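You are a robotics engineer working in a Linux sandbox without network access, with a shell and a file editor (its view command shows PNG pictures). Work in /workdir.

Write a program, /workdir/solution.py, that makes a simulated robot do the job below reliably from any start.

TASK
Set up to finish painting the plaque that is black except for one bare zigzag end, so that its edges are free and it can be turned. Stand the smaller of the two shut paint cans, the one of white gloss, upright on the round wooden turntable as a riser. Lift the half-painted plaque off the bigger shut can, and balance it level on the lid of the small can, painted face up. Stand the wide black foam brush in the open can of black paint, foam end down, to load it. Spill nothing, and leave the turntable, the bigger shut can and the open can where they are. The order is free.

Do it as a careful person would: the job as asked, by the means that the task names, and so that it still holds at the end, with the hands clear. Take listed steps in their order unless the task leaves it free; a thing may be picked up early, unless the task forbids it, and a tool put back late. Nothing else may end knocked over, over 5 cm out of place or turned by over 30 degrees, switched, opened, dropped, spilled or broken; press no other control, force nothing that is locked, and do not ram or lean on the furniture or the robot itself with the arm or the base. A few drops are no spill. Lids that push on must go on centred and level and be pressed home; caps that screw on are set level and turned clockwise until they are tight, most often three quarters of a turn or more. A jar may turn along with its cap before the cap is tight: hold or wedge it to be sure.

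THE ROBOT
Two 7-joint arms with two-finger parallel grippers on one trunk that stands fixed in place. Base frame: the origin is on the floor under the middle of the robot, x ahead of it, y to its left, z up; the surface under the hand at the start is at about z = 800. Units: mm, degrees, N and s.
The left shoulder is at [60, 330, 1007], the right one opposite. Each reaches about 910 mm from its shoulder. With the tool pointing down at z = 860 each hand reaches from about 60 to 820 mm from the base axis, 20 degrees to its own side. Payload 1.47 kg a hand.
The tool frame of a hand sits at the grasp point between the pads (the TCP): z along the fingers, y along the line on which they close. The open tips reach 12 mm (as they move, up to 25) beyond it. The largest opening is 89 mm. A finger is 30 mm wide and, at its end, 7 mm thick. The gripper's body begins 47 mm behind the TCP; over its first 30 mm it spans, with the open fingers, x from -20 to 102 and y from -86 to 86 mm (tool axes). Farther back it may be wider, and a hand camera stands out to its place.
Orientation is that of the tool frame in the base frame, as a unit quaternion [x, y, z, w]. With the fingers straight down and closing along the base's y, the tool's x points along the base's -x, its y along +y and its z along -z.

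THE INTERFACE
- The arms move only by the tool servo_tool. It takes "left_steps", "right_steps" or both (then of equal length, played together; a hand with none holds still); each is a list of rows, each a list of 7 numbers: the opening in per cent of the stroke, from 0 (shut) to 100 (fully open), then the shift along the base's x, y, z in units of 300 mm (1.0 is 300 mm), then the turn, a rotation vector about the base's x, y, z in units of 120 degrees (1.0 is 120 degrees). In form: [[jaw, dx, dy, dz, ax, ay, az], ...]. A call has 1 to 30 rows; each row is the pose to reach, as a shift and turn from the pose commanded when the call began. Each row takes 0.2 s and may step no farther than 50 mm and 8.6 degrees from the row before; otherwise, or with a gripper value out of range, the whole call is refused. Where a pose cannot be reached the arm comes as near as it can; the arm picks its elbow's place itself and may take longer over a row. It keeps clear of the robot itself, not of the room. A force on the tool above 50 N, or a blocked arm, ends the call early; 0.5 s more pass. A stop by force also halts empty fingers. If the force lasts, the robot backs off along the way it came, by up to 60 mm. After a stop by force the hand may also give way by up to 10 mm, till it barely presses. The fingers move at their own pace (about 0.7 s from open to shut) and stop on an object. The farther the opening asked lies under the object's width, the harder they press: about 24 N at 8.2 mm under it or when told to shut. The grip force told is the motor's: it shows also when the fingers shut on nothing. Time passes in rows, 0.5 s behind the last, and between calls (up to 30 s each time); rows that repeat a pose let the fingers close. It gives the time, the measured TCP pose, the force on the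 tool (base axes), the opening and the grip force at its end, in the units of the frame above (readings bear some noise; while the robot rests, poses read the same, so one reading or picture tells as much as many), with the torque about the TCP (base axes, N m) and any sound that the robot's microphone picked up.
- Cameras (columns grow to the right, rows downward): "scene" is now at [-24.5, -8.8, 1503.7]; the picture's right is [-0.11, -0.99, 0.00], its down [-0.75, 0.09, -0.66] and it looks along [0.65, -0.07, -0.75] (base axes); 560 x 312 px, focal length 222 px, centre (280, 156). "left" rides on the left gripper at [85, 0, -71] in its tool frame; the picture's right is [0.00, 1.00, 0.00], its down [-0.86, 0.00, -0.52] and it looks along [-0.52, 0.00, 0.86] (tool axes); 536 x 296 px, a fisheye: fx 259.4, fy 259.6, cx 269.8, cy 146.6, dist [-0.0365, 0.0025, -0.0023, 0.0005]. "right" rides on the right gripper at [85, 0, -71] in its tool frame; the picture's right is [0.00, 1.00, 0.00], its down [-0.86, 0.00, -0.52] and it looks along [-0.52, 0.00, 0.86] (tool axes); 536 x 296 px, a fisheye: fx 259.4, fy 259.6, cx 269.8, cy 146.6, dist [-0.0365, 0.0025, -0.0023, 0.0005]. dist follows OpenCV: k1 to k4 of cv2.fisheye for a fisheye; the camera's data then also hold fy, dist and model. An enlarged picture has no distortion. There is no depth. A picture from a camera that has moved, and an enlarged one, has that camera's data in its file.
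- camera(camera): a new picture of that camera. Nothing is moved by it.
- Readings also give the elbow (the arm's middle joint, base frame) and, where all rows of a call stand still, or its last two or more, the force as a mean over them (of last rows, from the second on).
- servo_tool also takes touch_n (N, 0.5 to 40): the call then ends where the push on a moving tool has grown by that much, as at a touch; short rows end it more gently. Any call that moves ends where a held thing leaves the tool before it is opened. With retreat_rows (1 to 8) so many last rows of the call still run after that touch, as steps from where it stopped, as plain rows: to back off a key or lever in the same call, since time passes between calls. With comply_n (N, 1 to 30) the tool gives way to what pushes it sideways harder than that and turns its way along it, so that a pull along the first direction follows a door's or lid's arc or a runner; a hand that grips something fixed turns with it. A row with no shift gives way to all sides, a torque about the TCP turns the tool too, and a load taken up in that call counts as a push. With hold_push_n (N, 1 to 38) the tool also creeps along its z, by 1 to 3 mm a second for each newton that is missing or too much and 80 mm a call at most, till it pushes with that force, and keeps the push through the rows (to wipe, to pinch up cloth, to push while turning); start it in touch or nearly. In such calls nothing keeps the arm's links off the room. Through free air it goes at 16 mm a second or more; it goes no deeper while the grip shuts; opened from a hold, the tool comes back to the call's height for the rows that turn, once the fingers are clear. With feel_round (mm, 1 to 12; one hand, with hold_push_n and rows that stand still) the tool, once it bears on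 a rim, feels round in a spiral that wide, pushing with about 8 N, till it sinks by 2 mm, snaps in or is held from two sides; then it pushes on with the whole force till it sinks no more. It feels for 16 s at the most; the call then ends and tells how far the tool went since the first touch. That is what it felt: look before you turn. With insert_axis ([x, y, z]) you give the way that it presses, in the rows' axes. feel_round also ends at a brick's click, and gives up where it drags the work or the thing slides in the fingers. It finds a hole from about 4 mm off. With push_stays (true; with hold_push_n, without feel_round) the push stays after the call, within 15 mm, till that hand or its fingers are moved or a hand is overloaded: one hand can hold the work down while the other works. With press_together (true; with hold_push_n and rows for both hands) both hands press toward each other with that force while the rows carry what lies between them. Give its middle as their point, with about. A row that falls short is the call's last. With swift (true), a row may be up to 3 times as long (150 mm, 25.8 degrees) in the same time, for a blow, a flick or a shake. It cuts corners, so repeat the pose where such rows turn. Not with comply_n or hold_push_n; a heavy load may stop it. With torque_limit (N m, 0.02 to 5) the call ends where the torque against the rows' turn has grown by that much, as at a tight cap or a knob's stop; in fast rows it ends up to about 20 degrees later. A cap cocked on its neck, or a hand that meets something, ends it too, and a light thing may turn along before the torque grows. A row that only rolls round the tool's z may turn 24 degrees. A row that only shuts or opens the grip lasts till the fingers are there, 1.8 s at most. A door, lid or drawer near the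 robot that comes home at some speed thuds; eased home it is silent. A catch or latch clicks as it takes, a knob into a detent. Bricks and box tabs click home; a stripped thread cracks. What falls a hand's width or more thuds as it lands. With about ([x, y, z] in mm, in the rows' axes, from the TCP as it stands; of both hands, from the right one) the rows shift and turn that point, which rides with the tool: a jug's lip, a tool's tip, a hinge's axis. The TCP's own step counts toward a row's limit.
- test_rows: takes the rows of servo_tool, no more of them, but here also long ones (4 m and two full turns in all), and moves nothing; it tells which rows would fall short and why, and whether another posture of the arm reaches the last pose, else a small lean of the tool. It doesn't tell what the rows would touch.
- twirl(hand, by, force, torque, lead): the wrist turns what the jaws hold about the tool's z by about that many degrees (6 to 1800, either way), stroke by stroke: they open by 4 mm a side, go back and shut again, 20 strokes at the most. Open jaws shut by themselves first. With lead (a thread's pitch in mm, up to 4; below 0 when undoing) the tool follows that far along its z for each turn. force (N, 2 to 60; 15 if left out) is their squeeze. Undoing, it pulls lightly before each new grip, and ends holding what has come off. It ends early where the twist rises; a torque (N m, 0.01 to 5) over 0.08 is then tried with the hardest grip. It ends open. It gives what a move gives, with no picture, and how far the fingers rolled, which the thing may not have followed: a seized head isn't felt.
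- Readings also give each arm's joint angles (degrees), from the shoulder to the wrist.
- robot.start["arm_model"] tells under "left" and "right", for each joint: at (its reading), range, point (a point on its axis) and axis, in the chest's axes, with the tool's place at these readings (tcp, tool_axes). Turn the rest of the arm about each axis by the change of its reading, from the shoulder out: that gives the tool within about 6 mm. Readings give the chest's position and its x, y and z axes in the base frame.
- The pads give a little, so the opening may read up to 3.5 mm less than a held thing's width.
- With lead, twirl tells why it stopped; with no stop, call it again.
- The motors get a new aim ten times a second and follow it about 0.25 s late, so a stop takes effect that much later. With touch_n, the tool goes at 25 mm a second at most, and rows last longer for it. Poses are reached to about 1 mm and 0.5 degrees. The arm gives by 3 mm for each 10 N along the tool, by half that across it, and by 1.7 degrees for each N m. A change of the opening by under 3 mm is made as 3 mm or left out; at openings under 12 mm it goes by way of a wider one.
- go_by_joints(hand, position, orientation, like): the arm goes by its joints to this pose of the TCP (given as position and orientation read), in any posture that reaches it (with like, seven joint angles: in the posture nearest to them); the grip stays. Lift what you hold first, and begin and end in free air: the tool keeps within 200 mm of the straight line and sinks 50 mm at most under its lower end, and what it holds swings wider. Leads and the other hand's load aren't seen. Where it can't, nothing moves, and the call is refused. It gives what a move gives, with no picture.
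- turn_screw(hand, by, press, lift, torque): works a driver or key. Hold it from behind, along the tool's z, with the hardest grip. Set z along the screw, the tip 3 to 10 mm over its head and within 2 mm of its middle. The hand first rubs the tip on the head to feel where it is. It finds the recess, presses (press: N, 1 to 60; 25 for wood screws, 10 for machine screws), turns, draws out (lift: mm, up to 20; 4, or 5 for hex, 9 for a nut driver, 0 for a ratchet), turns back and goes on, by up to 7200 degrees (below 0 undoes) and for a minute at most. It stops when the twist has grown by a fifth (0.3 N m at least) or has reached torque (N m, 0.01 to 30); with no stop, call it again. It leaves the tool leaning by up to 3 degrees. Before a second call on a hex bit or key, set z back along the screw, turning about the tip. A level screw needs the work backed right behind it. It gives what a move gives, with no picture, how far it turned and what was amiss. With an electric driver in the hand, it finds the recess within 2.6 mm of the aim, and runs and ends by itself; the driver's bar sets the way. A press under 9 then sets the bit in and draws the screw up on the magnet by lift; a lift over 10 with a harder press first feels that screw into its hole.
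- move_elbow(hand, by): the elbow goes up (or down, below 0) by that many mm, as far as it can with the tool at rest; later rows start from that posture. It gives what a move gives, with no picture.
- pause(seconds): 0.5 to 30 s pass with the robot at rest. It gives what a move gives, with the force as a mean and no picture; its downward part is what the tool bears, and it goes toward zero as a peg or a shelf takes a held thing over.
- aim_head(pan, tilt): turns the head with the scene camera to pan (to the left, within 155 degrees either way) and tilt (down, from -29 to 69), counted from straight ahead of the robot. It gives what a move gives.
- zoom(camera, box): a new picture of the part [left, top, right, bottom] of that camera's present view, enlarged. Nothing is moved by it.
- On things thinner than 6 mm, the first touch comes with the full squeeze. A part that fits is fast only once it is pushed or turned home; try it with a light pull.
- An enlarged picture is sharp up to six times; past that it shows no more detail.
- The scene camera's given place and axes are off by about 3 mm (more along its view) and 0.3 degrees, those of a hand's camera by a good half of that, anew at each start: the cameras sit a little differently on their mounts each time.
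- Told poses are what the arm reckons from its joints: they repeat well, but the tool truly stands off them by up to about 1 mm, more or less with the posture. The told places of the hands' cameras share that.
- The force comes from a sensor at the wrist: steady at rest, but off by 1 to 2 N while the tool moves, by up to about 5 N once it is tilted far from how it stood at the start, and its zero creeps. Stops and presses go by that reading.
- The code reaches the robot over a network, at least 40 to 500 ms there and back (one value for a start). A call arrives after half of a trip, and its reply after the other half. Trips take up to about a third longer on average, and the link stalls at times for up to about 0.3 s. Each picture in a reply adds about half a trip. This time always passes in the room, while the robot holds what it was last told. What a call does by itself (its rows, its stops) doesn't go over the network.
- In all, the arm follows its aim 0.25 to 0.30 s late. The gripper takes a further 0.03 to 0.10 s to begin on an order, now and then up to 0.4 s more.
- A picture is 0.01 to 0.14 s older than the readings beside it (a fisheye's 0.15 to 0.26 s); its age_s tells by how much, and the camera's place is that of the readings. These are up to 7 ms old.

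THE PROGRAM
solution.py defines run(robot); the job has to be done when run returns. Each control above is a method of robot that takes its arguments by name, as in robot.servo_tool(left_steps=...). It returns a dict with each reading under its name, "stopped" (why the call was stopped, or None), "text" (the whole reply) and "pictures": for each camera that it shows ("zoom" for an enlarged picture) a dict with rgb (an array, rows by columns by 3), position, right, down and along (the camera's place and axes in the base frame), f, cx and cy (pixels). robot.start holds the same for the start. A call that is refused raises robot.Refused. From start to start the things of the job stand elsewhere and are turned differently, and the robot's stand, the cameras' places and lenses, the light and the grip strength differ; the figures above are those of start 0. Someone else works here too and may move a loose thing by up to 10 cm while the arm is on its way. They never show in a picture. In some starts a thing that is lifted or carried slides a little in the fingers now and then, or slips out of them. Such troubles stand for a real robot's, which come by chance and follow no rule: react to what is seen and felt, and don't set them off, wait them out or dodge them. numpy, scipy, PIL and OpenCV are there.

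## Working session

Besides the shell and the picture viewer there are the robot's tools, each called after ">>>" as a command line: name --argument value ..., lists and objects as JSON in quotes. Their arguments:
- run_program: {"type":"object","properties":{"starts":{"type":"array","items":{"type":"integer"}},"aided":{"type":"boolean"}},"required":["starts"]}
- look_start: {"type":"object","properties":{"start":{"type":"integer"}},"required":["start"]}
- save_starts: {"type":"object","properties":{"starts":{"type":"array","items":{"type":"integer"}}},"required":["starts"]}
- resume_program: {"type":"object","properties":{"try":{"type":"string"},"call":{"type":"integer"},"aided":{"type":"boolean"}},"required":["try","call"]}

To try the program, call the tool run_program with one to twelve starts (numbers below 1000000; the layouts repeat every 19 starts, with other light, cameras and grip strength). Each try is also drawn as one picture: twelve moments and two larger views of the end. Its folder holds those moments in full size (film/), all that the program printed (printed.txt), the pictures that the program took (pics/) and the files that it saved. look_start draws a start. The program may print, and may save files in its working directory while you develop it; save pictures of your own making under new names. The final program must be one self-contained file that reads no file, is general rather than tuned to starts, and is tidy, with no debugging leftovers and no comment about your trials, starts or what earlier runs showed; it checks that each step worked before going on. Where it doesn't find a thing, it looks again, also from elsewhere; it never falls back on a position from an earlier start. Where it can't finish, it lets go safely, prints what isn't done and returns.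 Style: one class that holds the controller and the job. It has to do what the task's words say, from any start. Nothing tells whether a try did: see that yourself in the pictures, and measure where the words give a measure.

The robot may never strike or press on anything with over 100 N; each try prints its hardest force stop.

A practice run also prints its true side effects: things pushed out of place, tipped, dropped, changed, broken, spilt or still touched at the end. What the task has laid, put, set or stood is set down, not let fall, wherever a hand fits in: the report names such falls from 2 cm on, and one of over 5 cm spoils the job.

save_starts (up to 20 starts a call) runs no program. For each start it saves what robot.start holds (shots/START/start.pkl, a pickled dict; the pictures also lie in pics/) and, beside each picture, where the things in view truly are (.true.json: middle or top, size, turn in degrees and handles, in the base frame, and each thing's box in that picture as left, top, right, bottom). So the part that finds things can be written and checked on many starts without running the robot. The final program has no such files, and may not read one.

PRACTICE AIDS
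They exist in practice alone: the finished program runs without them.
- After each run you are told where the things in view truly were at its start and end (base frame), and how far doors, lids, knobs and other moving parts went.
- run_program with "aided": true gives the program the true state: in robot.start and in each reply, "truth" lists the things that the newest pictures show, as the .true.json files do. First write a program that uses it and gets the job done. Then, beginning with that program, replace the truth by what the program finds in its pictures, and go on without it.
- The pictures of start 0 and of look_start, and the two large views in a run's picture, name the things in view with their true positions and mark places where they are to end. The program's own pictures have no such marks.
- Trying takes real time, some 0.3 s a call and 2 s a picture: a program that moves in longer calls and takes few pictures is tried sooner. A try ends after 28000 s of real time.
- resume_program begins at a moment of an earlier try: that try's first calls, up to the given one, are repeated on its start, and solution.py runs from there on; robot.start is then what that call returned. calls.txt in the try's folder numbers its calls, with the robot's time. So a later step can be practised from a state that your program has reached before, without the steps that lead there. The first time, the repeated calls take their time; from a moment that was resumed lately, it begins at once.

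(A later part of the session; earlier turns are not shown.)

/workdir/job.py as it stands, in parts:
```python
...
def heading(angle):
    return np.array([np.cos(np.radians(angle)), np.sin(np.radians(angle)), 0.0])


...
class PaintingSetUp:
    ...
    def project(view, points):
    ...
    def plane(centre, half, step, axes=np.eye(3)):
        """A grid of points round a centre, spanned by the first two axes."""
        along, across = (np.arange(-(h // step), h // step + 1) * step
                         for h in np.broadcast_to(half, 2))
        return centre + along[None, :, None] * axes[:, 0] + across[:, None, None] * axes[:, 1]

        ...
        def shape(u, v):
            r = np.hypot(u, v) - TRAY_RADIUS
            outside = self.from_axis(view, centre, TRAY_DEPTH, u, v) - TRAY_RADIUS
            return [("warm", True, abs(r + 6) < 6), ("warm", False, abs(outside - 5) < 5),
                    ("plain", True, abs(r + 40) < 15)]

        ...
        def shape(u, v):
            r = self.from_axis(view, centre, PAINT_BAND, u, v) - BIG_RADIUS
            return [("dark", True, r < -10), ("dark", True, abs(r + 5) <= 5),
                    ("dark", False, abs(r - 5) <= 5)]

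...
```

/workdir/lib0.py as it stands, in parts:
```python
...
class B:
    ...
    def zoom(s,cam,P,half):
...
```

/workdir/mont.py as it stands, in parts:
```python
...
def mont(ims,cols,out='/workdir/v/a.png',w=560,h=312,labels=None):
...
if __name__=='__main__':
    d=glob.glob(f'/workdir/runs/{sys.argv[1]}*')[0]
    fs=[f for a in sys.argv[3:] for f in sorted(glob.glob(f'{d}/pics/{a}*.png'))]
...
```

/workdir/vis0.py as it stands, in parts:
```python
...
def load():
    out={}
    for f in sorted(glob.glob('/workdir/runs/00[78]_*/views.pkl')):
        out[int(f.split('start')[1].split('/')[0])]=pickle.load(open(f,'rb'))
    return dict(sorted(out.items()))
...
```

>>> run_program --starts '[101,104,105,106,107,108,109,110,111,112,113,114]'

```text
start 101: the program ran to its end; ended at 221 s after 139 calls; force stops 0; side effects: none; picture: runs/017_start101/film.png
truly, at the start (base frame, mm): white enamel can middle [237.0, -579.0, 836.0], turned 94.0 degrees; turntable top [584.0, -239.0, 857.0], turned -90.0 degrees; half-painted plaque middle [330.0, 20.0, 921.0], turned -90.0 degrees; white enamel can lid middle [237.0, -579.0, 872.0], turned 94.0 degrees; wide foam brush middle [544.0, 42.0, 808.0], turned 28.0 degrees; black enamel can middle [716.0, 347.0, 854.0], turned 111.0 degrees; varnish can middle [330.0, 20.0, 854.0], turned -90.0 degrees; wide foam brush head middle [618.0, 81.0, 811.0]; turntable tray middle [584.0, -239.0, 851.0], turned to -0.0 degrees (shut 0.0, open 360.0)
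truly, at the end (base frame, mm): white enamel can middle [589.0, -237.0, 893.0], turned 91.0 degrees; turntable top [584.0, -239.0, 857.0], turned -90.0 degrees; half-painted plaque middle [589.0, -239.0, 942.0], turned -91.0 degrees; wide foam brush middle [752.0, 349.0, 905.0], turned -178.0 degrees; black enamel can middle [716.0, 347.0, 854.0], turned 111.0 degrees; lid middle [550.0, 730.0, 1035.0], turned -50.0 degrees; paint can key middle [350.0, 548.0, 803.0], turned -90.0 degrees; stir stick middle [260.0, 550.0, 802.0], turned -90.0 degrees; narrow foam brush middle [525.0, 529.0, 919.0], turned 90.0 degrees; spirits bottle middle [550.0, 730.0, 921.0], turned -50.0 degrees; brush pot middle [525.0, 565.0, 852.0], turned -90.0 degrees; sanding block middle [300.0, -900.0, 815.0], turned -90.0 degrees; bare plaque middle [535.0, -720.0, 809.0], turned -88.0 degrees
truly, parts that move: turntable tray turns from 0 (shut) to 360 (open) degrees: -0 at the start, -0.1 to 0.2 on the way, 0.2 at the end; middle table drawer slides from 0 (shut) to 320 (open) mm: 0 at the start, 0 to 0 on the way, 0 at the end; right table drawer slides from 0 (shut) to 320 (open) mm: 0 at the start, 0 to 0 on the way, 0 at the end; left table drawer slides from 0 (shut) to 320 (open) mm: 0 at the start, 0 to 0 on the way, 0 at the end

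start 104: the program ran to its end; ended at 297 s after 174 calls; force stops 0; side effects: none; picture: runs/017_start104/film.png
truly, at the start (base frame, mm): white enamel can middle [310.0, -218.0, 836.0], turned -87.0 degrees; turntable top [584.0, -289.0, 857.0], turned -90.0 degrees; half-painted plaque middle [330.0, -30.0, 921.0], turned -90.0 degrees; white enamel can lid middle [310.0, -218.0, 872.0], turned -87.0 degrees; wide foam brush middle [508.0, 26.0, 808.0], turned 31.0 degrees; black enamel can middle [860.0, 275.0, 854.0], turned -54.0 degrees; varnish can middle [330.0, -30.0, 854.0], turned -90.0 degrees; turntable tray middle [584.0, -289.0, 851.0], turned to -0.0 degrees (shut 0.0, open 360.0); wide foam brush head middle [579.0, 69.0, 811.0]
truly, at the end (base frame, mm): white enamel can middle [586.0, -285.0, 893.0], turned -90.0 degrees; turntable top [584.0, -289.0, 857.0], turned -90.0 degrees; half-painted plaque middle [587.0, -290.0, 942.0], turned -90.0 degrees; wide foam brush middle [895.0, 278.0, 904.0], turned -173.0 degrees; black enamel can middle [860.0, 275.0, 854.0], turned -54.0 degrees; spirits bottle middle [550.0, 680.0, 921.0], turned -50.0 degrees; paint can key middle [350.0, 498.0, 803.0], turned -90.0 degrees; stir stick middle [260.0, 500.0, 802.0], turned -90.0 degrees; narrow foam brush middle [525.0, 479.0, 919.0], turned 90.0 degrees; brush pot middle [525.0, 515.0, 852.0], turned -90.0 degrees; bare plaque middle [535.0, -770.0, 809.0], turned -88.0 degrees; sanding block middle [300.0, -950.0, 815.0], turned -90.0 degrees
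truly, parts that move: turntable tray turns from 0 (shut) to 360 (open) degrees: -0 at the start, -0 to 0.1 on the way, 0.1 at the end; right table drawer slides from 0 (shut) to 320 (open) mm: 0 at the start, 0 to 0 on the way, 0 at the end; middle table drawer slides from 0 (shut) to 320 (open) mm: 0 at the start, 0 to 0 on the way, 0 at the end; left table drawer slides from 0 (shut) to 320 (open) mm: 0 at the start, 0 to 0 on the way, 0 at the end; desk fan vanes turns from 0 (shut) to 180 (open) degrees: 0 at the start, 0 to 0 on the way, 0 at the end; desk fan speed dial turns from 0 (shut) to 120 (open) degrees: 0 at the start, 0 to 0 on the way, 0 at the end

start 105: the program ran to its end; ended at 218 s after 137 calls; force stops 0; side effects: none; picture: runs/017_start105/film.png
truly, at the start (base frame, mm): white enamel can middle [243.0, -309.0, 836.0], turned 134.0 degrees; turntable top [584.0, -239.0, 857.0], turned -90.0 degrees; half-painted plaque middle [330.0, 20.0, 921.0], turned -90.0 degrees; white enamel can lid middle [243.0, -309.0, 872.0], turned 134.0 degrees; wide foam brush middle [559.0, 259.0, 808.0], turned 67.0 degrees; black enamel can middle [779.0, 111.0, 854.0], turned -117.0 degrees; turntable tray middle [584.0, -239.0, 851.0], turned to -0.0 degrees (shut 0.0, open 360.0); varnish can middle [330.0, 20.0, 854.0], turned -90.0 degrees
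truly, at the end (base frame, mm): white enamel can middle [584.0, -237.0, 893.0], turned 134.0 degrees; turntable top [584.0, -239.0, 857.0], turned -90.0 degrees; half-painted plaque middle [583.0, -235.0, 942.0], turned -90.0 degrees; wide foam brush middle [814.0, 101.0, 904.0], turned 164.0 degrees; black enamel can middle [779.0, 111.0, 854.0], turned -117.0 degrees; lid middle [550.0, 730.0, 1035.0], turned -50.0 degrees; paint can key middle [350.0, 548.0, 803.0], turned -90.0 degrees; stir stick middle [260.0, 550.0, 802.0], turned -90.0 degrees; narrow foam brush middle [525.0, 529.0, 919.0], turned 90.0 degrees; spirits bottle middle [550.0, 730.0, 921.0], turned -50.0 degrees; brush pot middle [525.0, 565.0, 852.0], turned -90.0 degrees; sanding block middle [300.0, -900.0, 815.0], turned -90.0 degrees; bare plaque middle [535.0, -720.0, 809.0], turned -88.0 degrees
truly, parts that move: turntable tray turns from 0 (shut) to 360 (open) degrees: -0 at the start, -0 to 0.2 on the way, 0.2 at the end; left table drawer slides from 0 (shut) to 320 (open) mm: 0 at the start, 0 to 0 on the way, 0 at the end; middle table drawer slides from 0 (shut) to 320 (open) mm: 0 at the start, 0 to 0 on the way, 0 at the end; right table drawer slides from 0 (shut) to 320 (open) mm: 0 at the start, 0 to 0 on the way, 0 at the end

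start 106: the program ran to its end; ended at 224 s after 139 calls; force stops 0; side effects: none; picture: runs/017_start106/film.png
truly, at the start (base frame, mm): white enamel can middle [309.0, -586.0, 836.0], turned -108.0 degrees; turntable top [584.0, -289.0, 857.0], turned -90.0 degrees; half-painted plaque middle [330.0, -30.0, 921.0], turned -90.0 degrees; white enamel can lid middle [309.0, -586.0, 872.0], turned -108.0 degrees; wide foam brush middle [545.0, -51.0, 808.0], turned -122.0 degrees; black enamel can middle [917.0, 225.0, 854.0], turned -50.0 degrees; varnish can middle [330.0, -30.0, 854.0], turned -90.0 degrees; wide foam brush head middle [501.0, -122.0, 811.0]; sanding block middle [300.0, -950.0, 815.0], turned -90.0 degrees
truly, at the end (base frame, mm): white enamel can middle [584.0, -288.0, 893.0], turned -109.0 degrees; turntable top [584.0, -289.0, 857.0], turned -90.0 degrees; half-painted plaque middle [586.0, -293.0, 942.0], turned -90.0 degrees; wide foam brush middle [953.0, 222.0, 905.0], turned 175.0 degrees; black enamel can middle [917.0, 225.0, 854.0], turned -50.0 degrees; lid middle [550.0, 680.0, 1035.0], turned -50.0 degrees; spirits bottle middle [550.0, 680.0, 921.0], turned -50.0 degrees; paint can key middle [350.0, 498.0, 803.0], turned -90.0 degrees; stir stick middle [260.0, 500.0, 802.0], turned -90.0 degrees; narrow foam brush middle [525.0, 479.0, 919.0], turned 90.0 degrees; brush pot middle [525.0, 515.0, 852.0], turned -90.0 degrees; bare plaque middle [535.0, -770.0, 809.0], turned -88.0 degrees; sanding block middle [300.0, -950.0, 815.0], turned -90.0 degrees
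truly, parts that move: left table drawer slides from 0 (shut) to 320 (open) mm: 0 at the start, 0 to 0 on the way, 0 at the end; turntable tray turns from 0 (shut) to 360 (open) degrees: -0 at the start, -0.1 to -0 on the way, -0 at the end; middle table drawer slides from 0 (shut) to 320 (open) mm: 0 at the start, 0 to 0 on the way, 0 at the end; desk fan vanes turns from 0 (shut) to 180 (open) degrees: 0 at the start, 0 to 0 on the way, 0 at the end; desk fan speed dial turns from 0 (shut) to 120 (open) degrees: 0 at the start, 0 to 0 on the way, 0 at the end

start 107: the program ran to its end; ended at 216 s after 141 calls; force stops 0; side effects: none; picture: runs/017_start107/film.png
truly, at the start (base frame, mm): white enamel can middle [276.0, -379.0, 836.0], turned -20.0 degrees; turntable top [584.0, -289.0, 857.0], turned -90.0 degrees; half-painted plaque middle [330.0, -30.0, 921.0], turned -90.0 degrees; white enamel can lid middle [276.0, -379.0, 872.0], turned -20.0 degrees; wide foam brush middle [519.0, 133.0, 808.0], turned 9.0 degrees; black enamel can middle [767.0, 121.0, 854.0], turned 144.0 degrees; varnish can middle [330.0, -30.0, 854.0], turned -90.0 degrees
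truly, at the end (base frame, mm): white enamel can middle [579.0, -289.0, 893.0], turned -20.0 degrees; turntable top [584.0, -289.0, 857.0], turned -90.0 degrees; half-painted plaque middle [579.0, -293.0, 942.0], turned -90.0 degrees; wide foam brush middle [802.0, 114.0, 903.0], turned 165.0 degrees; black enamel can middle [767.0, 121.0, 854.0], turned 144.0 degrees; spirits bottle middle [550.0, 680.0, 921.0], turned -50.0 degrees; paint can key middle [350.0, 498.0, 803.0], turned -90.0 degrees; stir stick middle [260.0, 500.0, 802.0], turned -90.0 degrees; narrow foam brush middle [525.0, 479.0, 919.0], turned 90.0 degrees; brush pot middle [525.0, 515.0, 852.0], turned -90.0 degrees; bare plaque middle [535.0, -770.0, 809.0], turned -88.0 degrees; sanding block middle [300.0, -950.0, 815.0], turned -90.0 degrees
truly, parts that move: turntable tray turns from 0 (shut) to 360 (open) degrees: -0 at the start, -0 to 0.2 on the way, 0.2 at the end; right table drawer slides from 0 (shut) to 320 (open) mm: 0 at the start, 0 to 0 on the way, 0 at the end; middle table drawer slides from 0 (shut) to 320 (open) mm: 0 at the start, 0 to 0 on the way, 0 at the end; left table drawer slides from 0 (shut) to 320 (open) mm: 0 at the start, 0 to 0 on the way, 0 at the end

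start 108: the program ran to its end; ended at 215 s after 136 calls; force stops 0; side effects: none; picture: runs/017_start108/film.png
truly, at the start (base frame, mm): white enamel can middle [453.0, -415.0, 836.0], turned -20.0 degrees; turntable top [634.0, -239.0, 857.0], turned -90.0 degrees; half-painted plaque middle [380.0, 20.0, 921.0], turned -90.0 degrees; white enamel can lid middle [453.0, -415.0, 872.0], turned -20.0 degrees; wide foam brush middle [562.0, 286.0, 808.0], turned 107.0 degrees; black enamel can middle [777.0, 38.0, 854.0], turned -14.0 degrees; varnish can middle [380.0, 20.0, 854.0], turned -90.0 degrees; turntable tray middle [634.0, -239.0, 851.0], turned to -0.0 degrees (shut 0.0, open 360.0)
truly, at the end (base frame, mm): white enamel can middle [636.0, -238.0, 893.0], turned -22.0 degrees; turntable top [634.0, -239.0, 857.0], turned -88.0 degrees; half-painted plaque middle [636.0, -234.0, 942.0], turned -90.0 degrees; wide foam brush middle [811.0, 26.0, 905.0], turned 159.0 degrees; black enamel can middle [777.0, 38.0, 854.0], turned -14.0 degrees; lid middle [600.0, 730.0, 1035.0], turned -50.0 degrees; stir stick middle [310.0, 550.0, 802.0], turned -90.0 degrees; paint can key middle [400.0, 548.0, 803.0], turned -90.0 degrees; narrow foam brush middle [575.0, 529.0, 919.0], turned 90.0 degrees; spirits bottle middle [600.0, 730.0, 921.0], turned -50.0 degrees; sanding block middle [350.0, -900.0, 815.0], turned -90.0 degrees; brush pot middle [575.0, 565.0, 852.0], turned -90.0 degrees; bare plaque middle [585.0, -720.0, 809.0], turned -88.0 degrees
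truly, parts that move: turntable tray turns from 0 (shut) to 360 (open) degrees: -0 at the start, -0 to 1.9 on the way, 1.8 at the end; left table drawer slides from 0 (shut) to 320 (open) mm: 0 at the start, 0 to 0 on the way, 0 at the end; middle table drawer slides from 0 (shut) to 320 (open) mm: 0 at the start, 0 to 0 on the way, 0 at the end; right table drawer slides from 0 (shut) to 320 (open) mm: 0 at the start, 0 to 0 on the way, 0 at the end

start 109: the program ran to its end; ended at 219 s after 146 calls; force stops 0; side effects: none; picture: runs/017_start109/film.png
truly, at the start (base frame, mm): white enamel can middle [261.0, -455.0, 836.0], turned -11.0 degrees; turntable top [584.0, -289.0, 857.0], turned -90.0 degrees; half-painted plaque middle [330.0, -30.0, 921.0], turned -90.0 degrees; white enamel can lid middle [261.0, -455.0, 872.0], turned -11.0 degrees; wide foam brush middle [488.0, 83.0, 808.0], turned 145.0 degrees; black enamel can middle [823.0, 146.0, 854.0], turned -4.0 degrees; wide foam brush head middle [420.0, 131.0, 811.0]; varnish can middle [330.0, -30.0, 854.0], turned -90.0 degrees; turntable tray middle [584.0, -289.0, 851.0], turned to -0.0 degrees (shut 0.0, open 360.0); rinsing tub middle [575.0, 395.0, 847.0], turned -90.0 degrees
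truly, at the end (base frame, mm): white enamel can middle [588.0, -285.0, 893.0], turned -12.0 degrees; turntable top [584.0, -289.0, 857.0], turned -90.0 degrees; half-painted plaque middle [587.0, -287.0, 942.0], turned -90.0 degrees; wide foam brush middle [858.0, 136.0, 905.0], turned 165.0 degrees; black enamel can middle [823.0, 146.0, 854.0], turned -4.0 degrees; lid middle [550.0, 680.0, 1035.0], turned -50.0 degrees; spirits bottle middle [550.0, 680.0, 921.0], turned -50.0 degrees; stir stick middle [260.0, 500.0, 802.0], turned -90.0 degrees; narrow foam brush middle [525.0, 479.0, 919.0], turned 90.0 degrees; brush pot middle [525.0, 515.0, 852.0], turned -90.0 degrees; bare plaque middle [535.0, -770.0, 809.0], turned -88.0 degrees; sanding block middle [300.0, -950.0, 815.0], turned -90.0 degrees
truly, parts that move: turntable tray turns from 0 (shut) to 360 (open) degrees: -0 at the start, -0.4 to -0 on the way, -0.2 at the end; left table drawer slides from 0 (shut) to 320 (open) mm: 0 at the start, 0 to 0 on the way, 0 at the end; right table drawer slides from 0 (shut) to 320 (open) mm: 0 at the start, 0 to 0 on the way, 0 at the end; middle table drawer slides from 0 (shut) to 320 (open) mm: 0 at the start, 0 to 0 on the way, 0 at the end

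start 110: the program ran to its end; ended at 338 s after 174 calls; force stops 0; side effects: none; picture: runs/017_start110/film.png
truly, at the start (base frame, mm): white enamel can middle [304.0, -180.0, 836.0], turned 40.0 degrees; turntable top [584.0, -289.0, 857.0], turned -90.0 degrees; half-painted plaque middle [330.0, -30.0, 921.0], turned -90.0 degrees; white enamel can lid middle [304.0, -180.0, 872.0], turned 40.0 degrees; wide foam brush middle [541.0, -32.0, 808.0], turned -118.0 degrees; black enamel can middle [845.0, 97.0, 854.0], turned -152.0 degrees; varnish can middle [330.0, -30.0, 854.0], turned -90.0 degrees; wide foam brush head middle [502.0, -106.0, 811.0]
truly, at the end (base frame, mm): white enamel can middle [589.0, -291.0, 893.0], turned 38.0 degrees; turntable top [584.0, -289.0, 857.0], turned -91.0 degrees; half-painted plaque middle [590.0, -294.0, 942.0], turned -90.0 degrees; wide foam brush middle [878.0, 85.0, 903.0], turned 163.0 degrees; black enamel can middle [845.0, 97.0, 854.0], turned -152.0 degrees; lid middle [550.0, 680.0, 1035.0], turned -50.0 degrees; spirits bottle middle [550.0, 680.0, 921.0], turned -50.0 degrees; paint can key middle [350.0, 498.0, 803.0], turned -90.0 degrees; stir stick middle [260.0, 500.0, 802.0], turned -90.0 degrees; narrow foam brush middle [525.0, 479.0, 919.0], turned 90.0 degrees; brush pot middle [525.0, 515.0, 852.0], turned -90.0 degrees; bare plaque middle [535.0, -770.0, 809.0], turned -88.0 degrees; sanding block middle [300.0, -950.0, 815.0], turned -90.0 degrees
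truly, parts that move: left table drawer slides from 0 (shut) to 320 (open) mm: 0 at the start, 0 to 0 on the way, 0 at the end; turntable tray turns from 0 (shut) to 360 (open) degrees: -0 at the start, -0.9 to -0 on the way, -0.6 at the end; middle table drawer slides from 0 (shut) to 320 (open) mm: 0 at the start, 0 to 0 on the way, 0 at the end; right table drawer slides from 0 (shut) to 320 (open) mm: 0 at the start, 0 to 0 on the way, 0 at the end

start 111: the program ran to its end; ended at 203 s after 135 calls; force stops 0; side effects: none; picture: runs/017_start111/film.png
truly, at the start (base frame, mm): white enamel can middle [359.0, -493.0, 836.0], turned 108.0 degrees; turntable top [584.0, -239.0, 857.0], turned -90.0 degrees; half-painted plaque middle [330.0, 20.0, 921.0], turned -90.0 degrees; white enamel can lid middle [359.0, -493.0, 872.0], turned 108.0 degrees; wide foam brush middle [634.0, 138.0, 808.0], turned 25.0 degrees; black enamel can middle [866.0, 185.0, 854.0], turned -152.0 degrees; varnish can middle [330.0, 20.0, 854.0], turned -90.0 degrees; turntable tray middle [584.0, -239.0, 851.0], turned to -0.0 degrees (shut 0.0, open 360.0)
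truly, at the end (base frame, mm): white enamel can middle [579.0, -236.0, 893.0], turned 108.0 degrees; turntable top [584.0, -239.0, 857.0], turned -90.0 degrees; half-painted plaque middle [581.0, -239.0, 942.0], turned -90.0 degrees; wide foam brush middle [902.0, 182.0, 904.0], turned 173.0 degrees; black enamel can middle [866.0, 185.0, 854.0], turned -152.0 degrees; lid middle [550.0, 730.0, 1035.0], turned -50.0 degrees; paint can key middle [350.0, 548.0, 803.0], turned -90.0 degrees; stir stick middle [260.0, 550.0, 802.0], turned -90.0 degrees; narrow foam brush middle [525.0, 529.0, 919.0], turned 90.0 degrees; spirits bottle middle [550.0, 730.0, 921.0], turned -50.0 degrees; brush pot middle [525.0, 565.0, 852.0], turned -90.0 degrees; sanding block middle [300.0, -900.0, 815.0], turned -90.0 degrees; bare plaque middle [535.0, -720.0, 809.0], turned -88.0 degrees
truly, parts that move: turntable tray turns from 0 (shut) to 360 (open) degrees: -0 at the start, -0.2 to -0 on the way, -0.2 at the end; left table drawer slides from 0 (shut) to 320 (open) mm: 0 at the start, 0 to 0 on the way, 0 at the end; middle table drawer slides from 0 (shut) to 320 (open) mm: 0 at the start, 0 to 0 on the way, 0 at the end; right table drawer slides from 0 (shut) to 320 (open) mm: 0 at the start, 0 to 0 on the way, 0 at the end

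start 112: the program ran to its end; ended at 228 s after 141 calls; force stops 0; side effects: none; picture: runs/017_start112/film.png
truly, at the start (base frame, mm): white enamel can middle [492.0, -451.0, 836.0], turned -115.0 degrees; turntable top [584.0, -289.0, 857.0], turned -90.0 degrees; half-painted plaque middle [330.0, -30.0, 921.0], turned -90.0 degrees; white enamel can lid middle [492.0, -451.0, 872.0], turned -115.0 degrees; wide foam brush middle [485.0, 220.0, 808.0], turned -126.0 degrees; black enamel can middle [739.0, 374.0, 854.0], turned -175.0 degrees; varnish can middle [330.0, -30.0, 854.0], turned -90.0 degrees; wide foam brush head middle [435.0, 152.0, 811.0]; turntable tray middle [584.0, -289.0, 851.0], turned to -0.0 degrees (shut 0.0, open 360.0); painting turntable middle [584.0, -289.0, 819.0], turned -90.0 degrees
truly, at the end (base frame, mm): white enamel can middle [587.0, -284.0, 893.0], turned -115.0 degrees; turntable top [584.0, -289.0, 857.0], turned -90.0 degrees; half-painted plaque middle [588.0, -286.0, 942.0], turned -90.0 degrees; wide foam brush middle [770.0, 392.0, 903.0], turned -151.0 degrees; black enamel can middle [739.0, 374.0, 854.0], turned -175.0 degrees; spirits bottle middle [550.0, 680.0, 921.0], turned -50.0 degrees; paint can key middle [350.0, 498.0, 803.0], turned -90.0 degrees; stir stick middle [260.0, 500.0, 802.0], turned -90.0 degrees; narrow foam brush middle [525.0, 479.0, 919.0], turned 90.0 degrees; brush pot middle [525.0, 515.0, 852.0], turned -90.0 degrees; bare plaque middle [535.0, -770.0, 809.0], turned -88.0 degrees; sanding block middle [300.0, -950.0, 815.0], turned -90.0 degrees
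truly, parts that move: turntable tray turns from 0 (shut) to 360 (open) degrees: -0 at the start, -0 to -0 on the way, 0 at the end; right table drawer slides from 0 (shut) to 320 (open) mm: 0 at the start, 0 to 0 on the way, 0 at the end; middle table drawer slides from 0 (shut) to 320 (open) mm: 0 at the start, 0 to 0 on the way, 0 at the end; left table drawer slides from 0 (shut) to 320 (open) mm: 0 at the start, 0 to 0 on the way, 0 at the end; desk fan vanes turns from 0 (shut) to 180 (open) degrees: 0 at the start, 0 to 0 on the way, 0 at the end; desk fan speed dial turns from 0 (shut) to 120 (open) degrees: 0 at the start, 0 to 0 on the way, 0 at the end

start 113: the program ran to its end; ended at 201 s after 136 calls; force stops 0; side effects: none; picture: runs/017_start113/film.png
truly, at the start (base frame, mm): white enamel can middle [436.0, -378.0, 836.0], turned 40.0 degrees; turntable top [584.0, -189.0, 857.0], turned -90.0 degrees; half-painted plaque middle [330.0, 70.0, 921.0], turned -90.0 degrees; white enamel can lid middle [436.0, -378.0, 872.0], turned 40.0 degrees; wide foam brush middle [576.0, 281.0, 808.0], turned -48.0 degrees; black enamel can middle [773.0, 237.0, 854.0], turned 28.0 degrees; varnish can middle [330.0, 70.0, 854.0], turned -90.0 degrees; turntable tray middle [584.0, -189.0, 851.0], turned to -0.0 degrees (shut 0.0, open 360.0)
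truly, at the end (base frame, mm): white enamel can middle [589.0, -187.0, 893.0], turned 39.0 degrees; turntable top [584.0, -189.0, 857.0], turned -91.0 degrees; half-painted plaque middle [589.0, -180.0, 942.0], turned -90.0 degrees; white enamel can lid middle [589.0, -187.0, 929.0], turned 39.0 degrees; wide foam brush middle [808.0, 233.0, 903.0], turned 173.0 degrees; black enamel can middle [773.0, 237.0, 854.0], turned 28.0 degrees; lid middle [550.0, 780.0, 1035.0], turned -50.0 degrees; stir stick middle [260.0, 600.0, 802.0], turned -90.0 degrees; paint can key middle [350.0, 598.0, 803.0], turned -90.0 degrees; narrow foam brush middle [525.0, 579.0, 919.0], turned 90.0 degrees; sanding block middle [300.0, -850.0, 815.0], turned -90.0 degrees; spirits bottle middle [550.0, 780.0, 921.0], turned -50.0 degrees; brush pot middle [525.0, 615.0, 852.0], turned -90.0 degrees; bare plaque middle [535.0, -670.0, 809.0], turned -88.0 degrees; rinsing tub middle [575.0, 495.0, 847.0], turned -90.0 degrees
truly, parts that move: turntable tray turns from 0 (shut) to 360 (open) degrees: -0 at the start, -1.5 to -0 on the way, -1.4 at the end; left table drawer slides from 0 (shut) to 320 (open) mm: 0 at the start, 0 to 0 on the way, 0 at the end; middle table drawer slides from 0 (shut) to 320 (open) mm: 0 at the start, 0 to 0 on the way, 0 at the end; right table drawer slides from 0 (shut) to 320 (open) mm: 0 at the start, 0 to 0 on the way, 0 at the end

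start 114: the program ran to its end; ended at 248 s after 133 calls; force stops 0; side effects: none; picture: runs/017_start114/film.png
truly, at the start (base frame, mm): white enamel can middle [345.0, -580.0, 836.0], turned 34.0 degrees; turntable top [634.0, -239.0, 857.0], turned -90.0 degrees; half-painted plaque middle [380.0, 20.0, 921.0], turned -90.0 degrees; white enamel can lid middle [345.0, -580.0, 872.0], turned 34.0 degrees; wide foam brush middle [634.0, 52.0, 809.0], turned -82.0 degrees; black enamel can middle [841.0, 406.0, 854.0], turned 153.0 degrees; varnish can middle [380.0, 20.0, 854.0], turned -90.0 degrees; sanding block middle [350.0, -900.0, 815.0], turned -90.0 degrees
truly, at the end (base frame, mm): white enamel can middle [633.0, -240.0, 893.0], turned 34.0 degrees; turntable top [634.0, -239.0, 857.0], turned -90.0 degrees; half-painted plaque middle [633.0, -239.0, 942.0], turned -90.0 degrees; wide foam brush middle [877.0, 405.0, 903.0], turned -176.0 degrees; black enamel can middle [841.0, 406.0, 854.0], turned 153.0 degrees; lid middle [600.0, 730.0, 1035.0], turned -50.0 degrees; stir stick middle [310.0, 550.0, 802.0], turned -90.0 degrees; paint can key middle [400.0, 548.0, 803.0], turned -90.0 degrees; narrow foam brush middle [575.0, 529.0, 919.0], turned 90.0 degrees; spirits bottle middle [600.0, 730.0, 921.0], turned -50.0 degrees; sanding block middle [350.0, -900.0, 815.0], turned -90.0 degrees; brush pot middle [575.0, 565.0, 852.0], turned -90.0 degrees; bare plaque middle [585.0, -720.0, 809.0], turned -88.0 degrees
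truly, parts that move: left table drawer slides from 0 (shut) to 320 (open) mm: 0 at the start, 0 to 0 on the way, 0 at the end; turntable tray turns from 0 (shut) to 360 (open) degrees: 0.1 at the start, 0.1 to 0.2 on the way, 0.2 at the end; middle table drawer slides from 0 (shut) to 320 (open) mm: 0 at the start, 0 to 0 on the way, 0 at the end; desk fan vanes turns from 0 (shut) to 180 (open) degrees: 0 at the start, 0 to 0 on the way, 0 at the end; desk fan speed dial turns from 0 (shut) to 120 (open) degrees: 0 at the start, 0 to 0 on the way, 0 at the end
```

View /workdir/runs/017_start110/film.png

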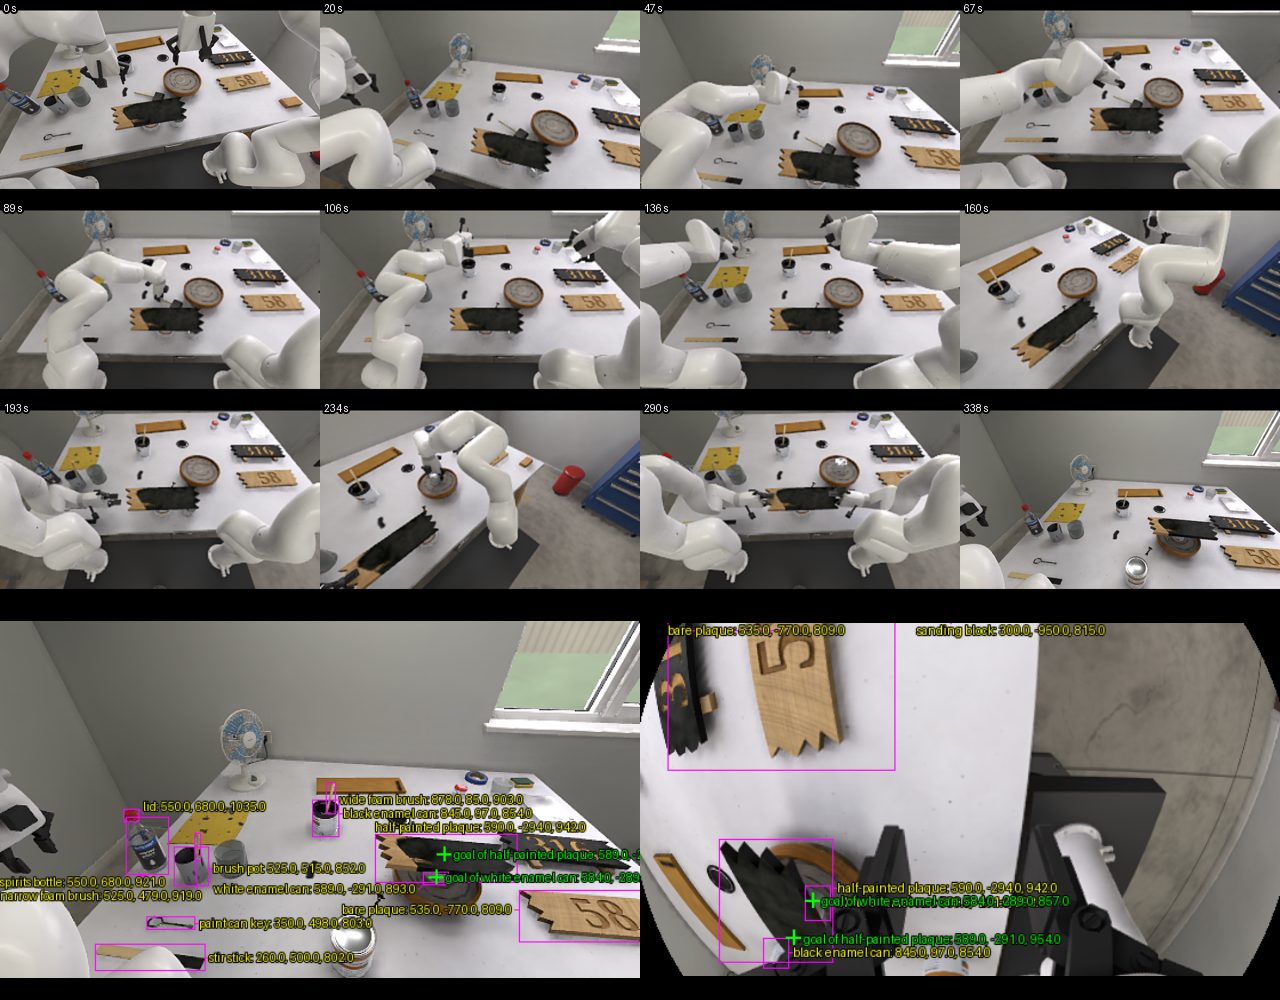

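```bash
cd /workdir && cp solution.py sol_017.py && cat runs/017*/printed.txt | head; ls runs/017_start110/film runs/017_start110/pics | head -40; ls runs/017_start110/pics | wc -l
```

```text
runs/017_start110/film:
00_0s.png
01_20s.png
02_47s.png
03_67s.png
04_89s.png
05_106s.png
06_136s.png
07_160s.png
08_193s.png
09_234s.png
10_290s.png
11_338s.png

runs/017_start110/pics:
000_left.json
000_left.png
000_right.json
000_right.png
000_scene.json
000_scene.png
011_zoom.json
011_zoom.png
015_zoom.json
015_zoom.png
018_zoom.json
018_zoom.png
023_zoom.json
023_zoom.png
027_zoom.json
027_zoom.png
032_zoom.json
032_zoom.png
037_left.json
037_left.png
042_zoom.json
042_zoom.png
049_left.json
049_left.png
052_left.json
64
```

```bash
cd /workdir && python - <<'E'
import cv2,glob,mont
fs=sorted(glob.glob('runs/017_start110/pics/*.png')); print([f.split('/')[-1] for f in fs])
ims=[cv2.imread(f) for f in ['runs/017_start110/pics/049_left.png','runs/017_start110/film/11_338s.png',fs[-2],fs[-1]]]
mont.mont(ims,2,w=640,h=356)
E
```

```text
['000_left.png', '000_right.png', '000_scene.png', '011_zoom.png', '015_zoom.png', '018_zoom.png', '023_zoom.png', '027_zoom.png', '032_zoom.png', '037_left.png', '042_zoom.png', '049_left.png', '052_left.png', '057_left.png', '077_right.png', '080_right.png', '098_zoom.png', '103_right.png', '108_zoom.png', '112_right.png', '117_zoom.png', '120_right.png', '124_zoom.png', '130_zoom.png', '137_zoom.png', '141_right.png', '171_zoom.png', '173_zoom.png', '182_zoom.png', '189_zoom.png', '207_zoom.png', '209_zoom.png']
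```

View /workdir/v/a.png

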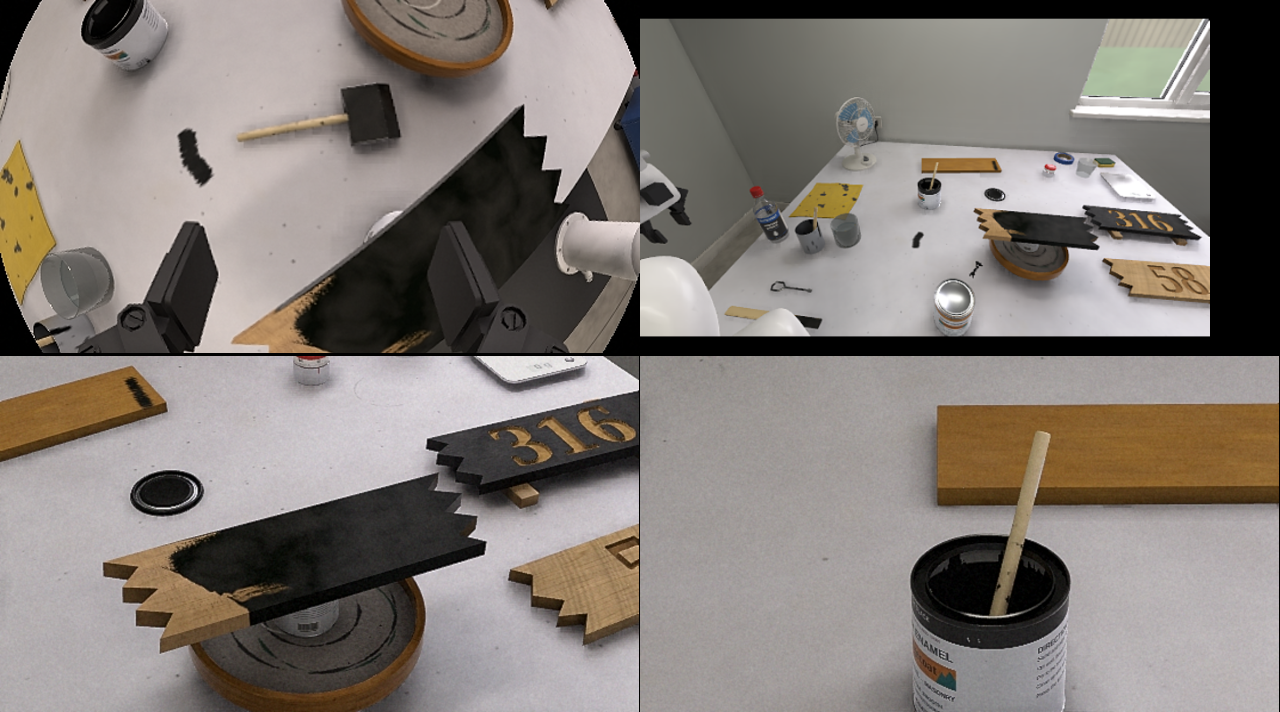

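```bash
cd /workdir && python - <<'E'
import cv2,glob,json,mont,numpy as np
from job import *
P=PaintingSetUp; ims=[]
for n in ('049_left','057_left','077_right','103_right','108_zoom','124_zoom','173_zoom','182_zoom'):
    v=json.load(open(f'runs/017_start110/pics/{n}.json')); v={k:np.array(x) if isinstance(x,list) else x for k,x in v.items()}
    im=cv2.imread(f'runs/017_start110/pics/{n}.png')
    g=P.plane(np.array([480,-100,800.]),110,.7)
    o=cv2.remap(im,np.float32(P.project(v,g)),None,cv2.INTER_LINEAR); cv2.putText(o,n,(5,20),0,.6,(0,255,255),2); ims.append(o)
mont.mont(ims,4,w=315,h=315)
E
```

```text
(no output)
```

View /workdir/v/a.png

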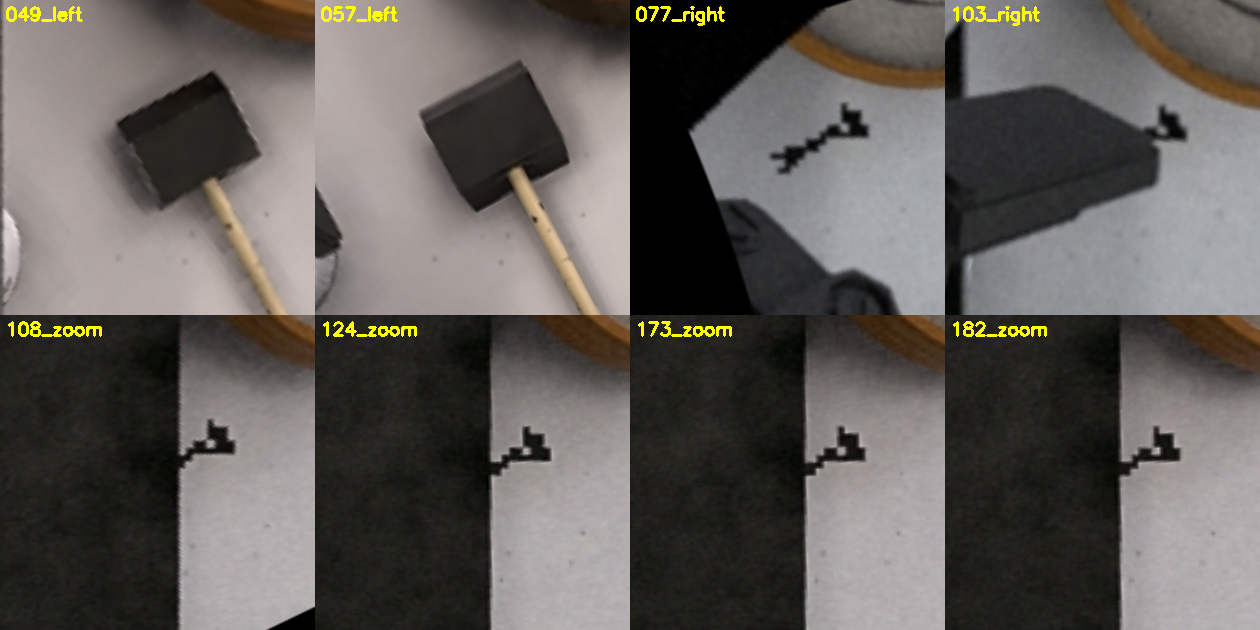

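```bash
cd /workdir && cat > t11.py <<'E'
import cv2,glob,json,mont,sys,numpy as np
from job import *
P=PaintingSetUp; ims=[]
B={0:(634,52,-82),1:(491,300,145),2:(536,49,-47),3:(628,224,154),4:(538,336,10),5:(685,185,61),6:(544,42,28),7:(616,237,57),8:(588,-86,-41),9:(508,26,31),10:(559,259,67),11:(545,-51,-122),12:(519,133,9),13:(562,286,107),14:(488,83,145),15:(541,-32,-118),16:(634,138,25),17:(485,220,-126),18:(576,281,-48)}
for d in sorted(glob.glob(f'runs/{sys.argv[1]}*')):
    s=int(d.split('start')[1]); x,y,a=B[s%19]; c=np.array([x,y,800.])+90*heading(a)
    f=sorted(glob.glob(d+'/pics/*zoom.json'))[-1]
    v=json.load(open(f)); v={k:np.array(x) if isinstance(x,list) else x for k,x in v.items()}
    im=cv2.imread(sorted(glob.glob(d+'/film/*.png'))[-1]); v0=json.load(open(d+'/pics/000_scene.json'))
    v.update(f=v0['f'],cx=v0['cx'],cy=v0['cy'])
    w=v['along']
    g=P.plane(c,90,.9)
    o=cv2.remap(im,np.float32(P.project(v,g)),None,cv2.INTER_CUBIC); cv2.putText(o,str(s),(5,20),0,.6,(0,255,255),2); ims.append(o)
mont.mont(ims,6,w=200,h=200)
E
python t11.py 017
```

```text
(no output)
```

View /workdir/v/a.png

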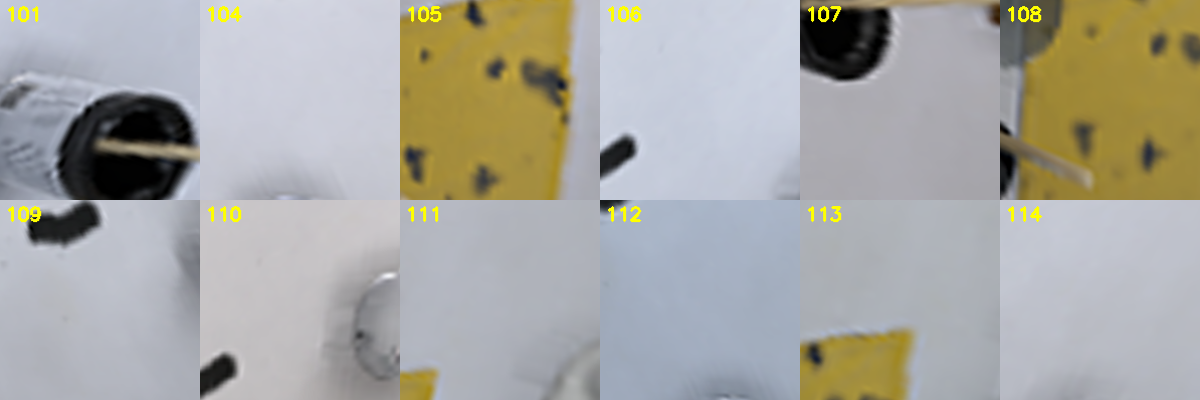

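```bash
cd /workdir && cat > t11.py <<'E'
import cv2,glob,mont,sys,numpy as np
ims=[]
for d in sorted(glob.glob(f'runs/{sys.argv[1]}*')):
    im=cv2.imread(sorted(glob.glob(d+'/film/*.png'))[-1]); h,w=im.shape[:2]
    o=cv2.resize(im[int(h*.42):,int(w*.25):int(w*.9)],(480,240),interpolation=cv2.INTER_AREA if w>700 else cv2.INTER_CUBIC); cv2.putText(o,d.split('start')[1],(5,20),0,.6,(0,0,255),2); ims.append(o)
print(im.shape); mont.mont(ims,3,w=480,h=240)
E
python t11.py 017
```

```text
(400, 640, 3)
```

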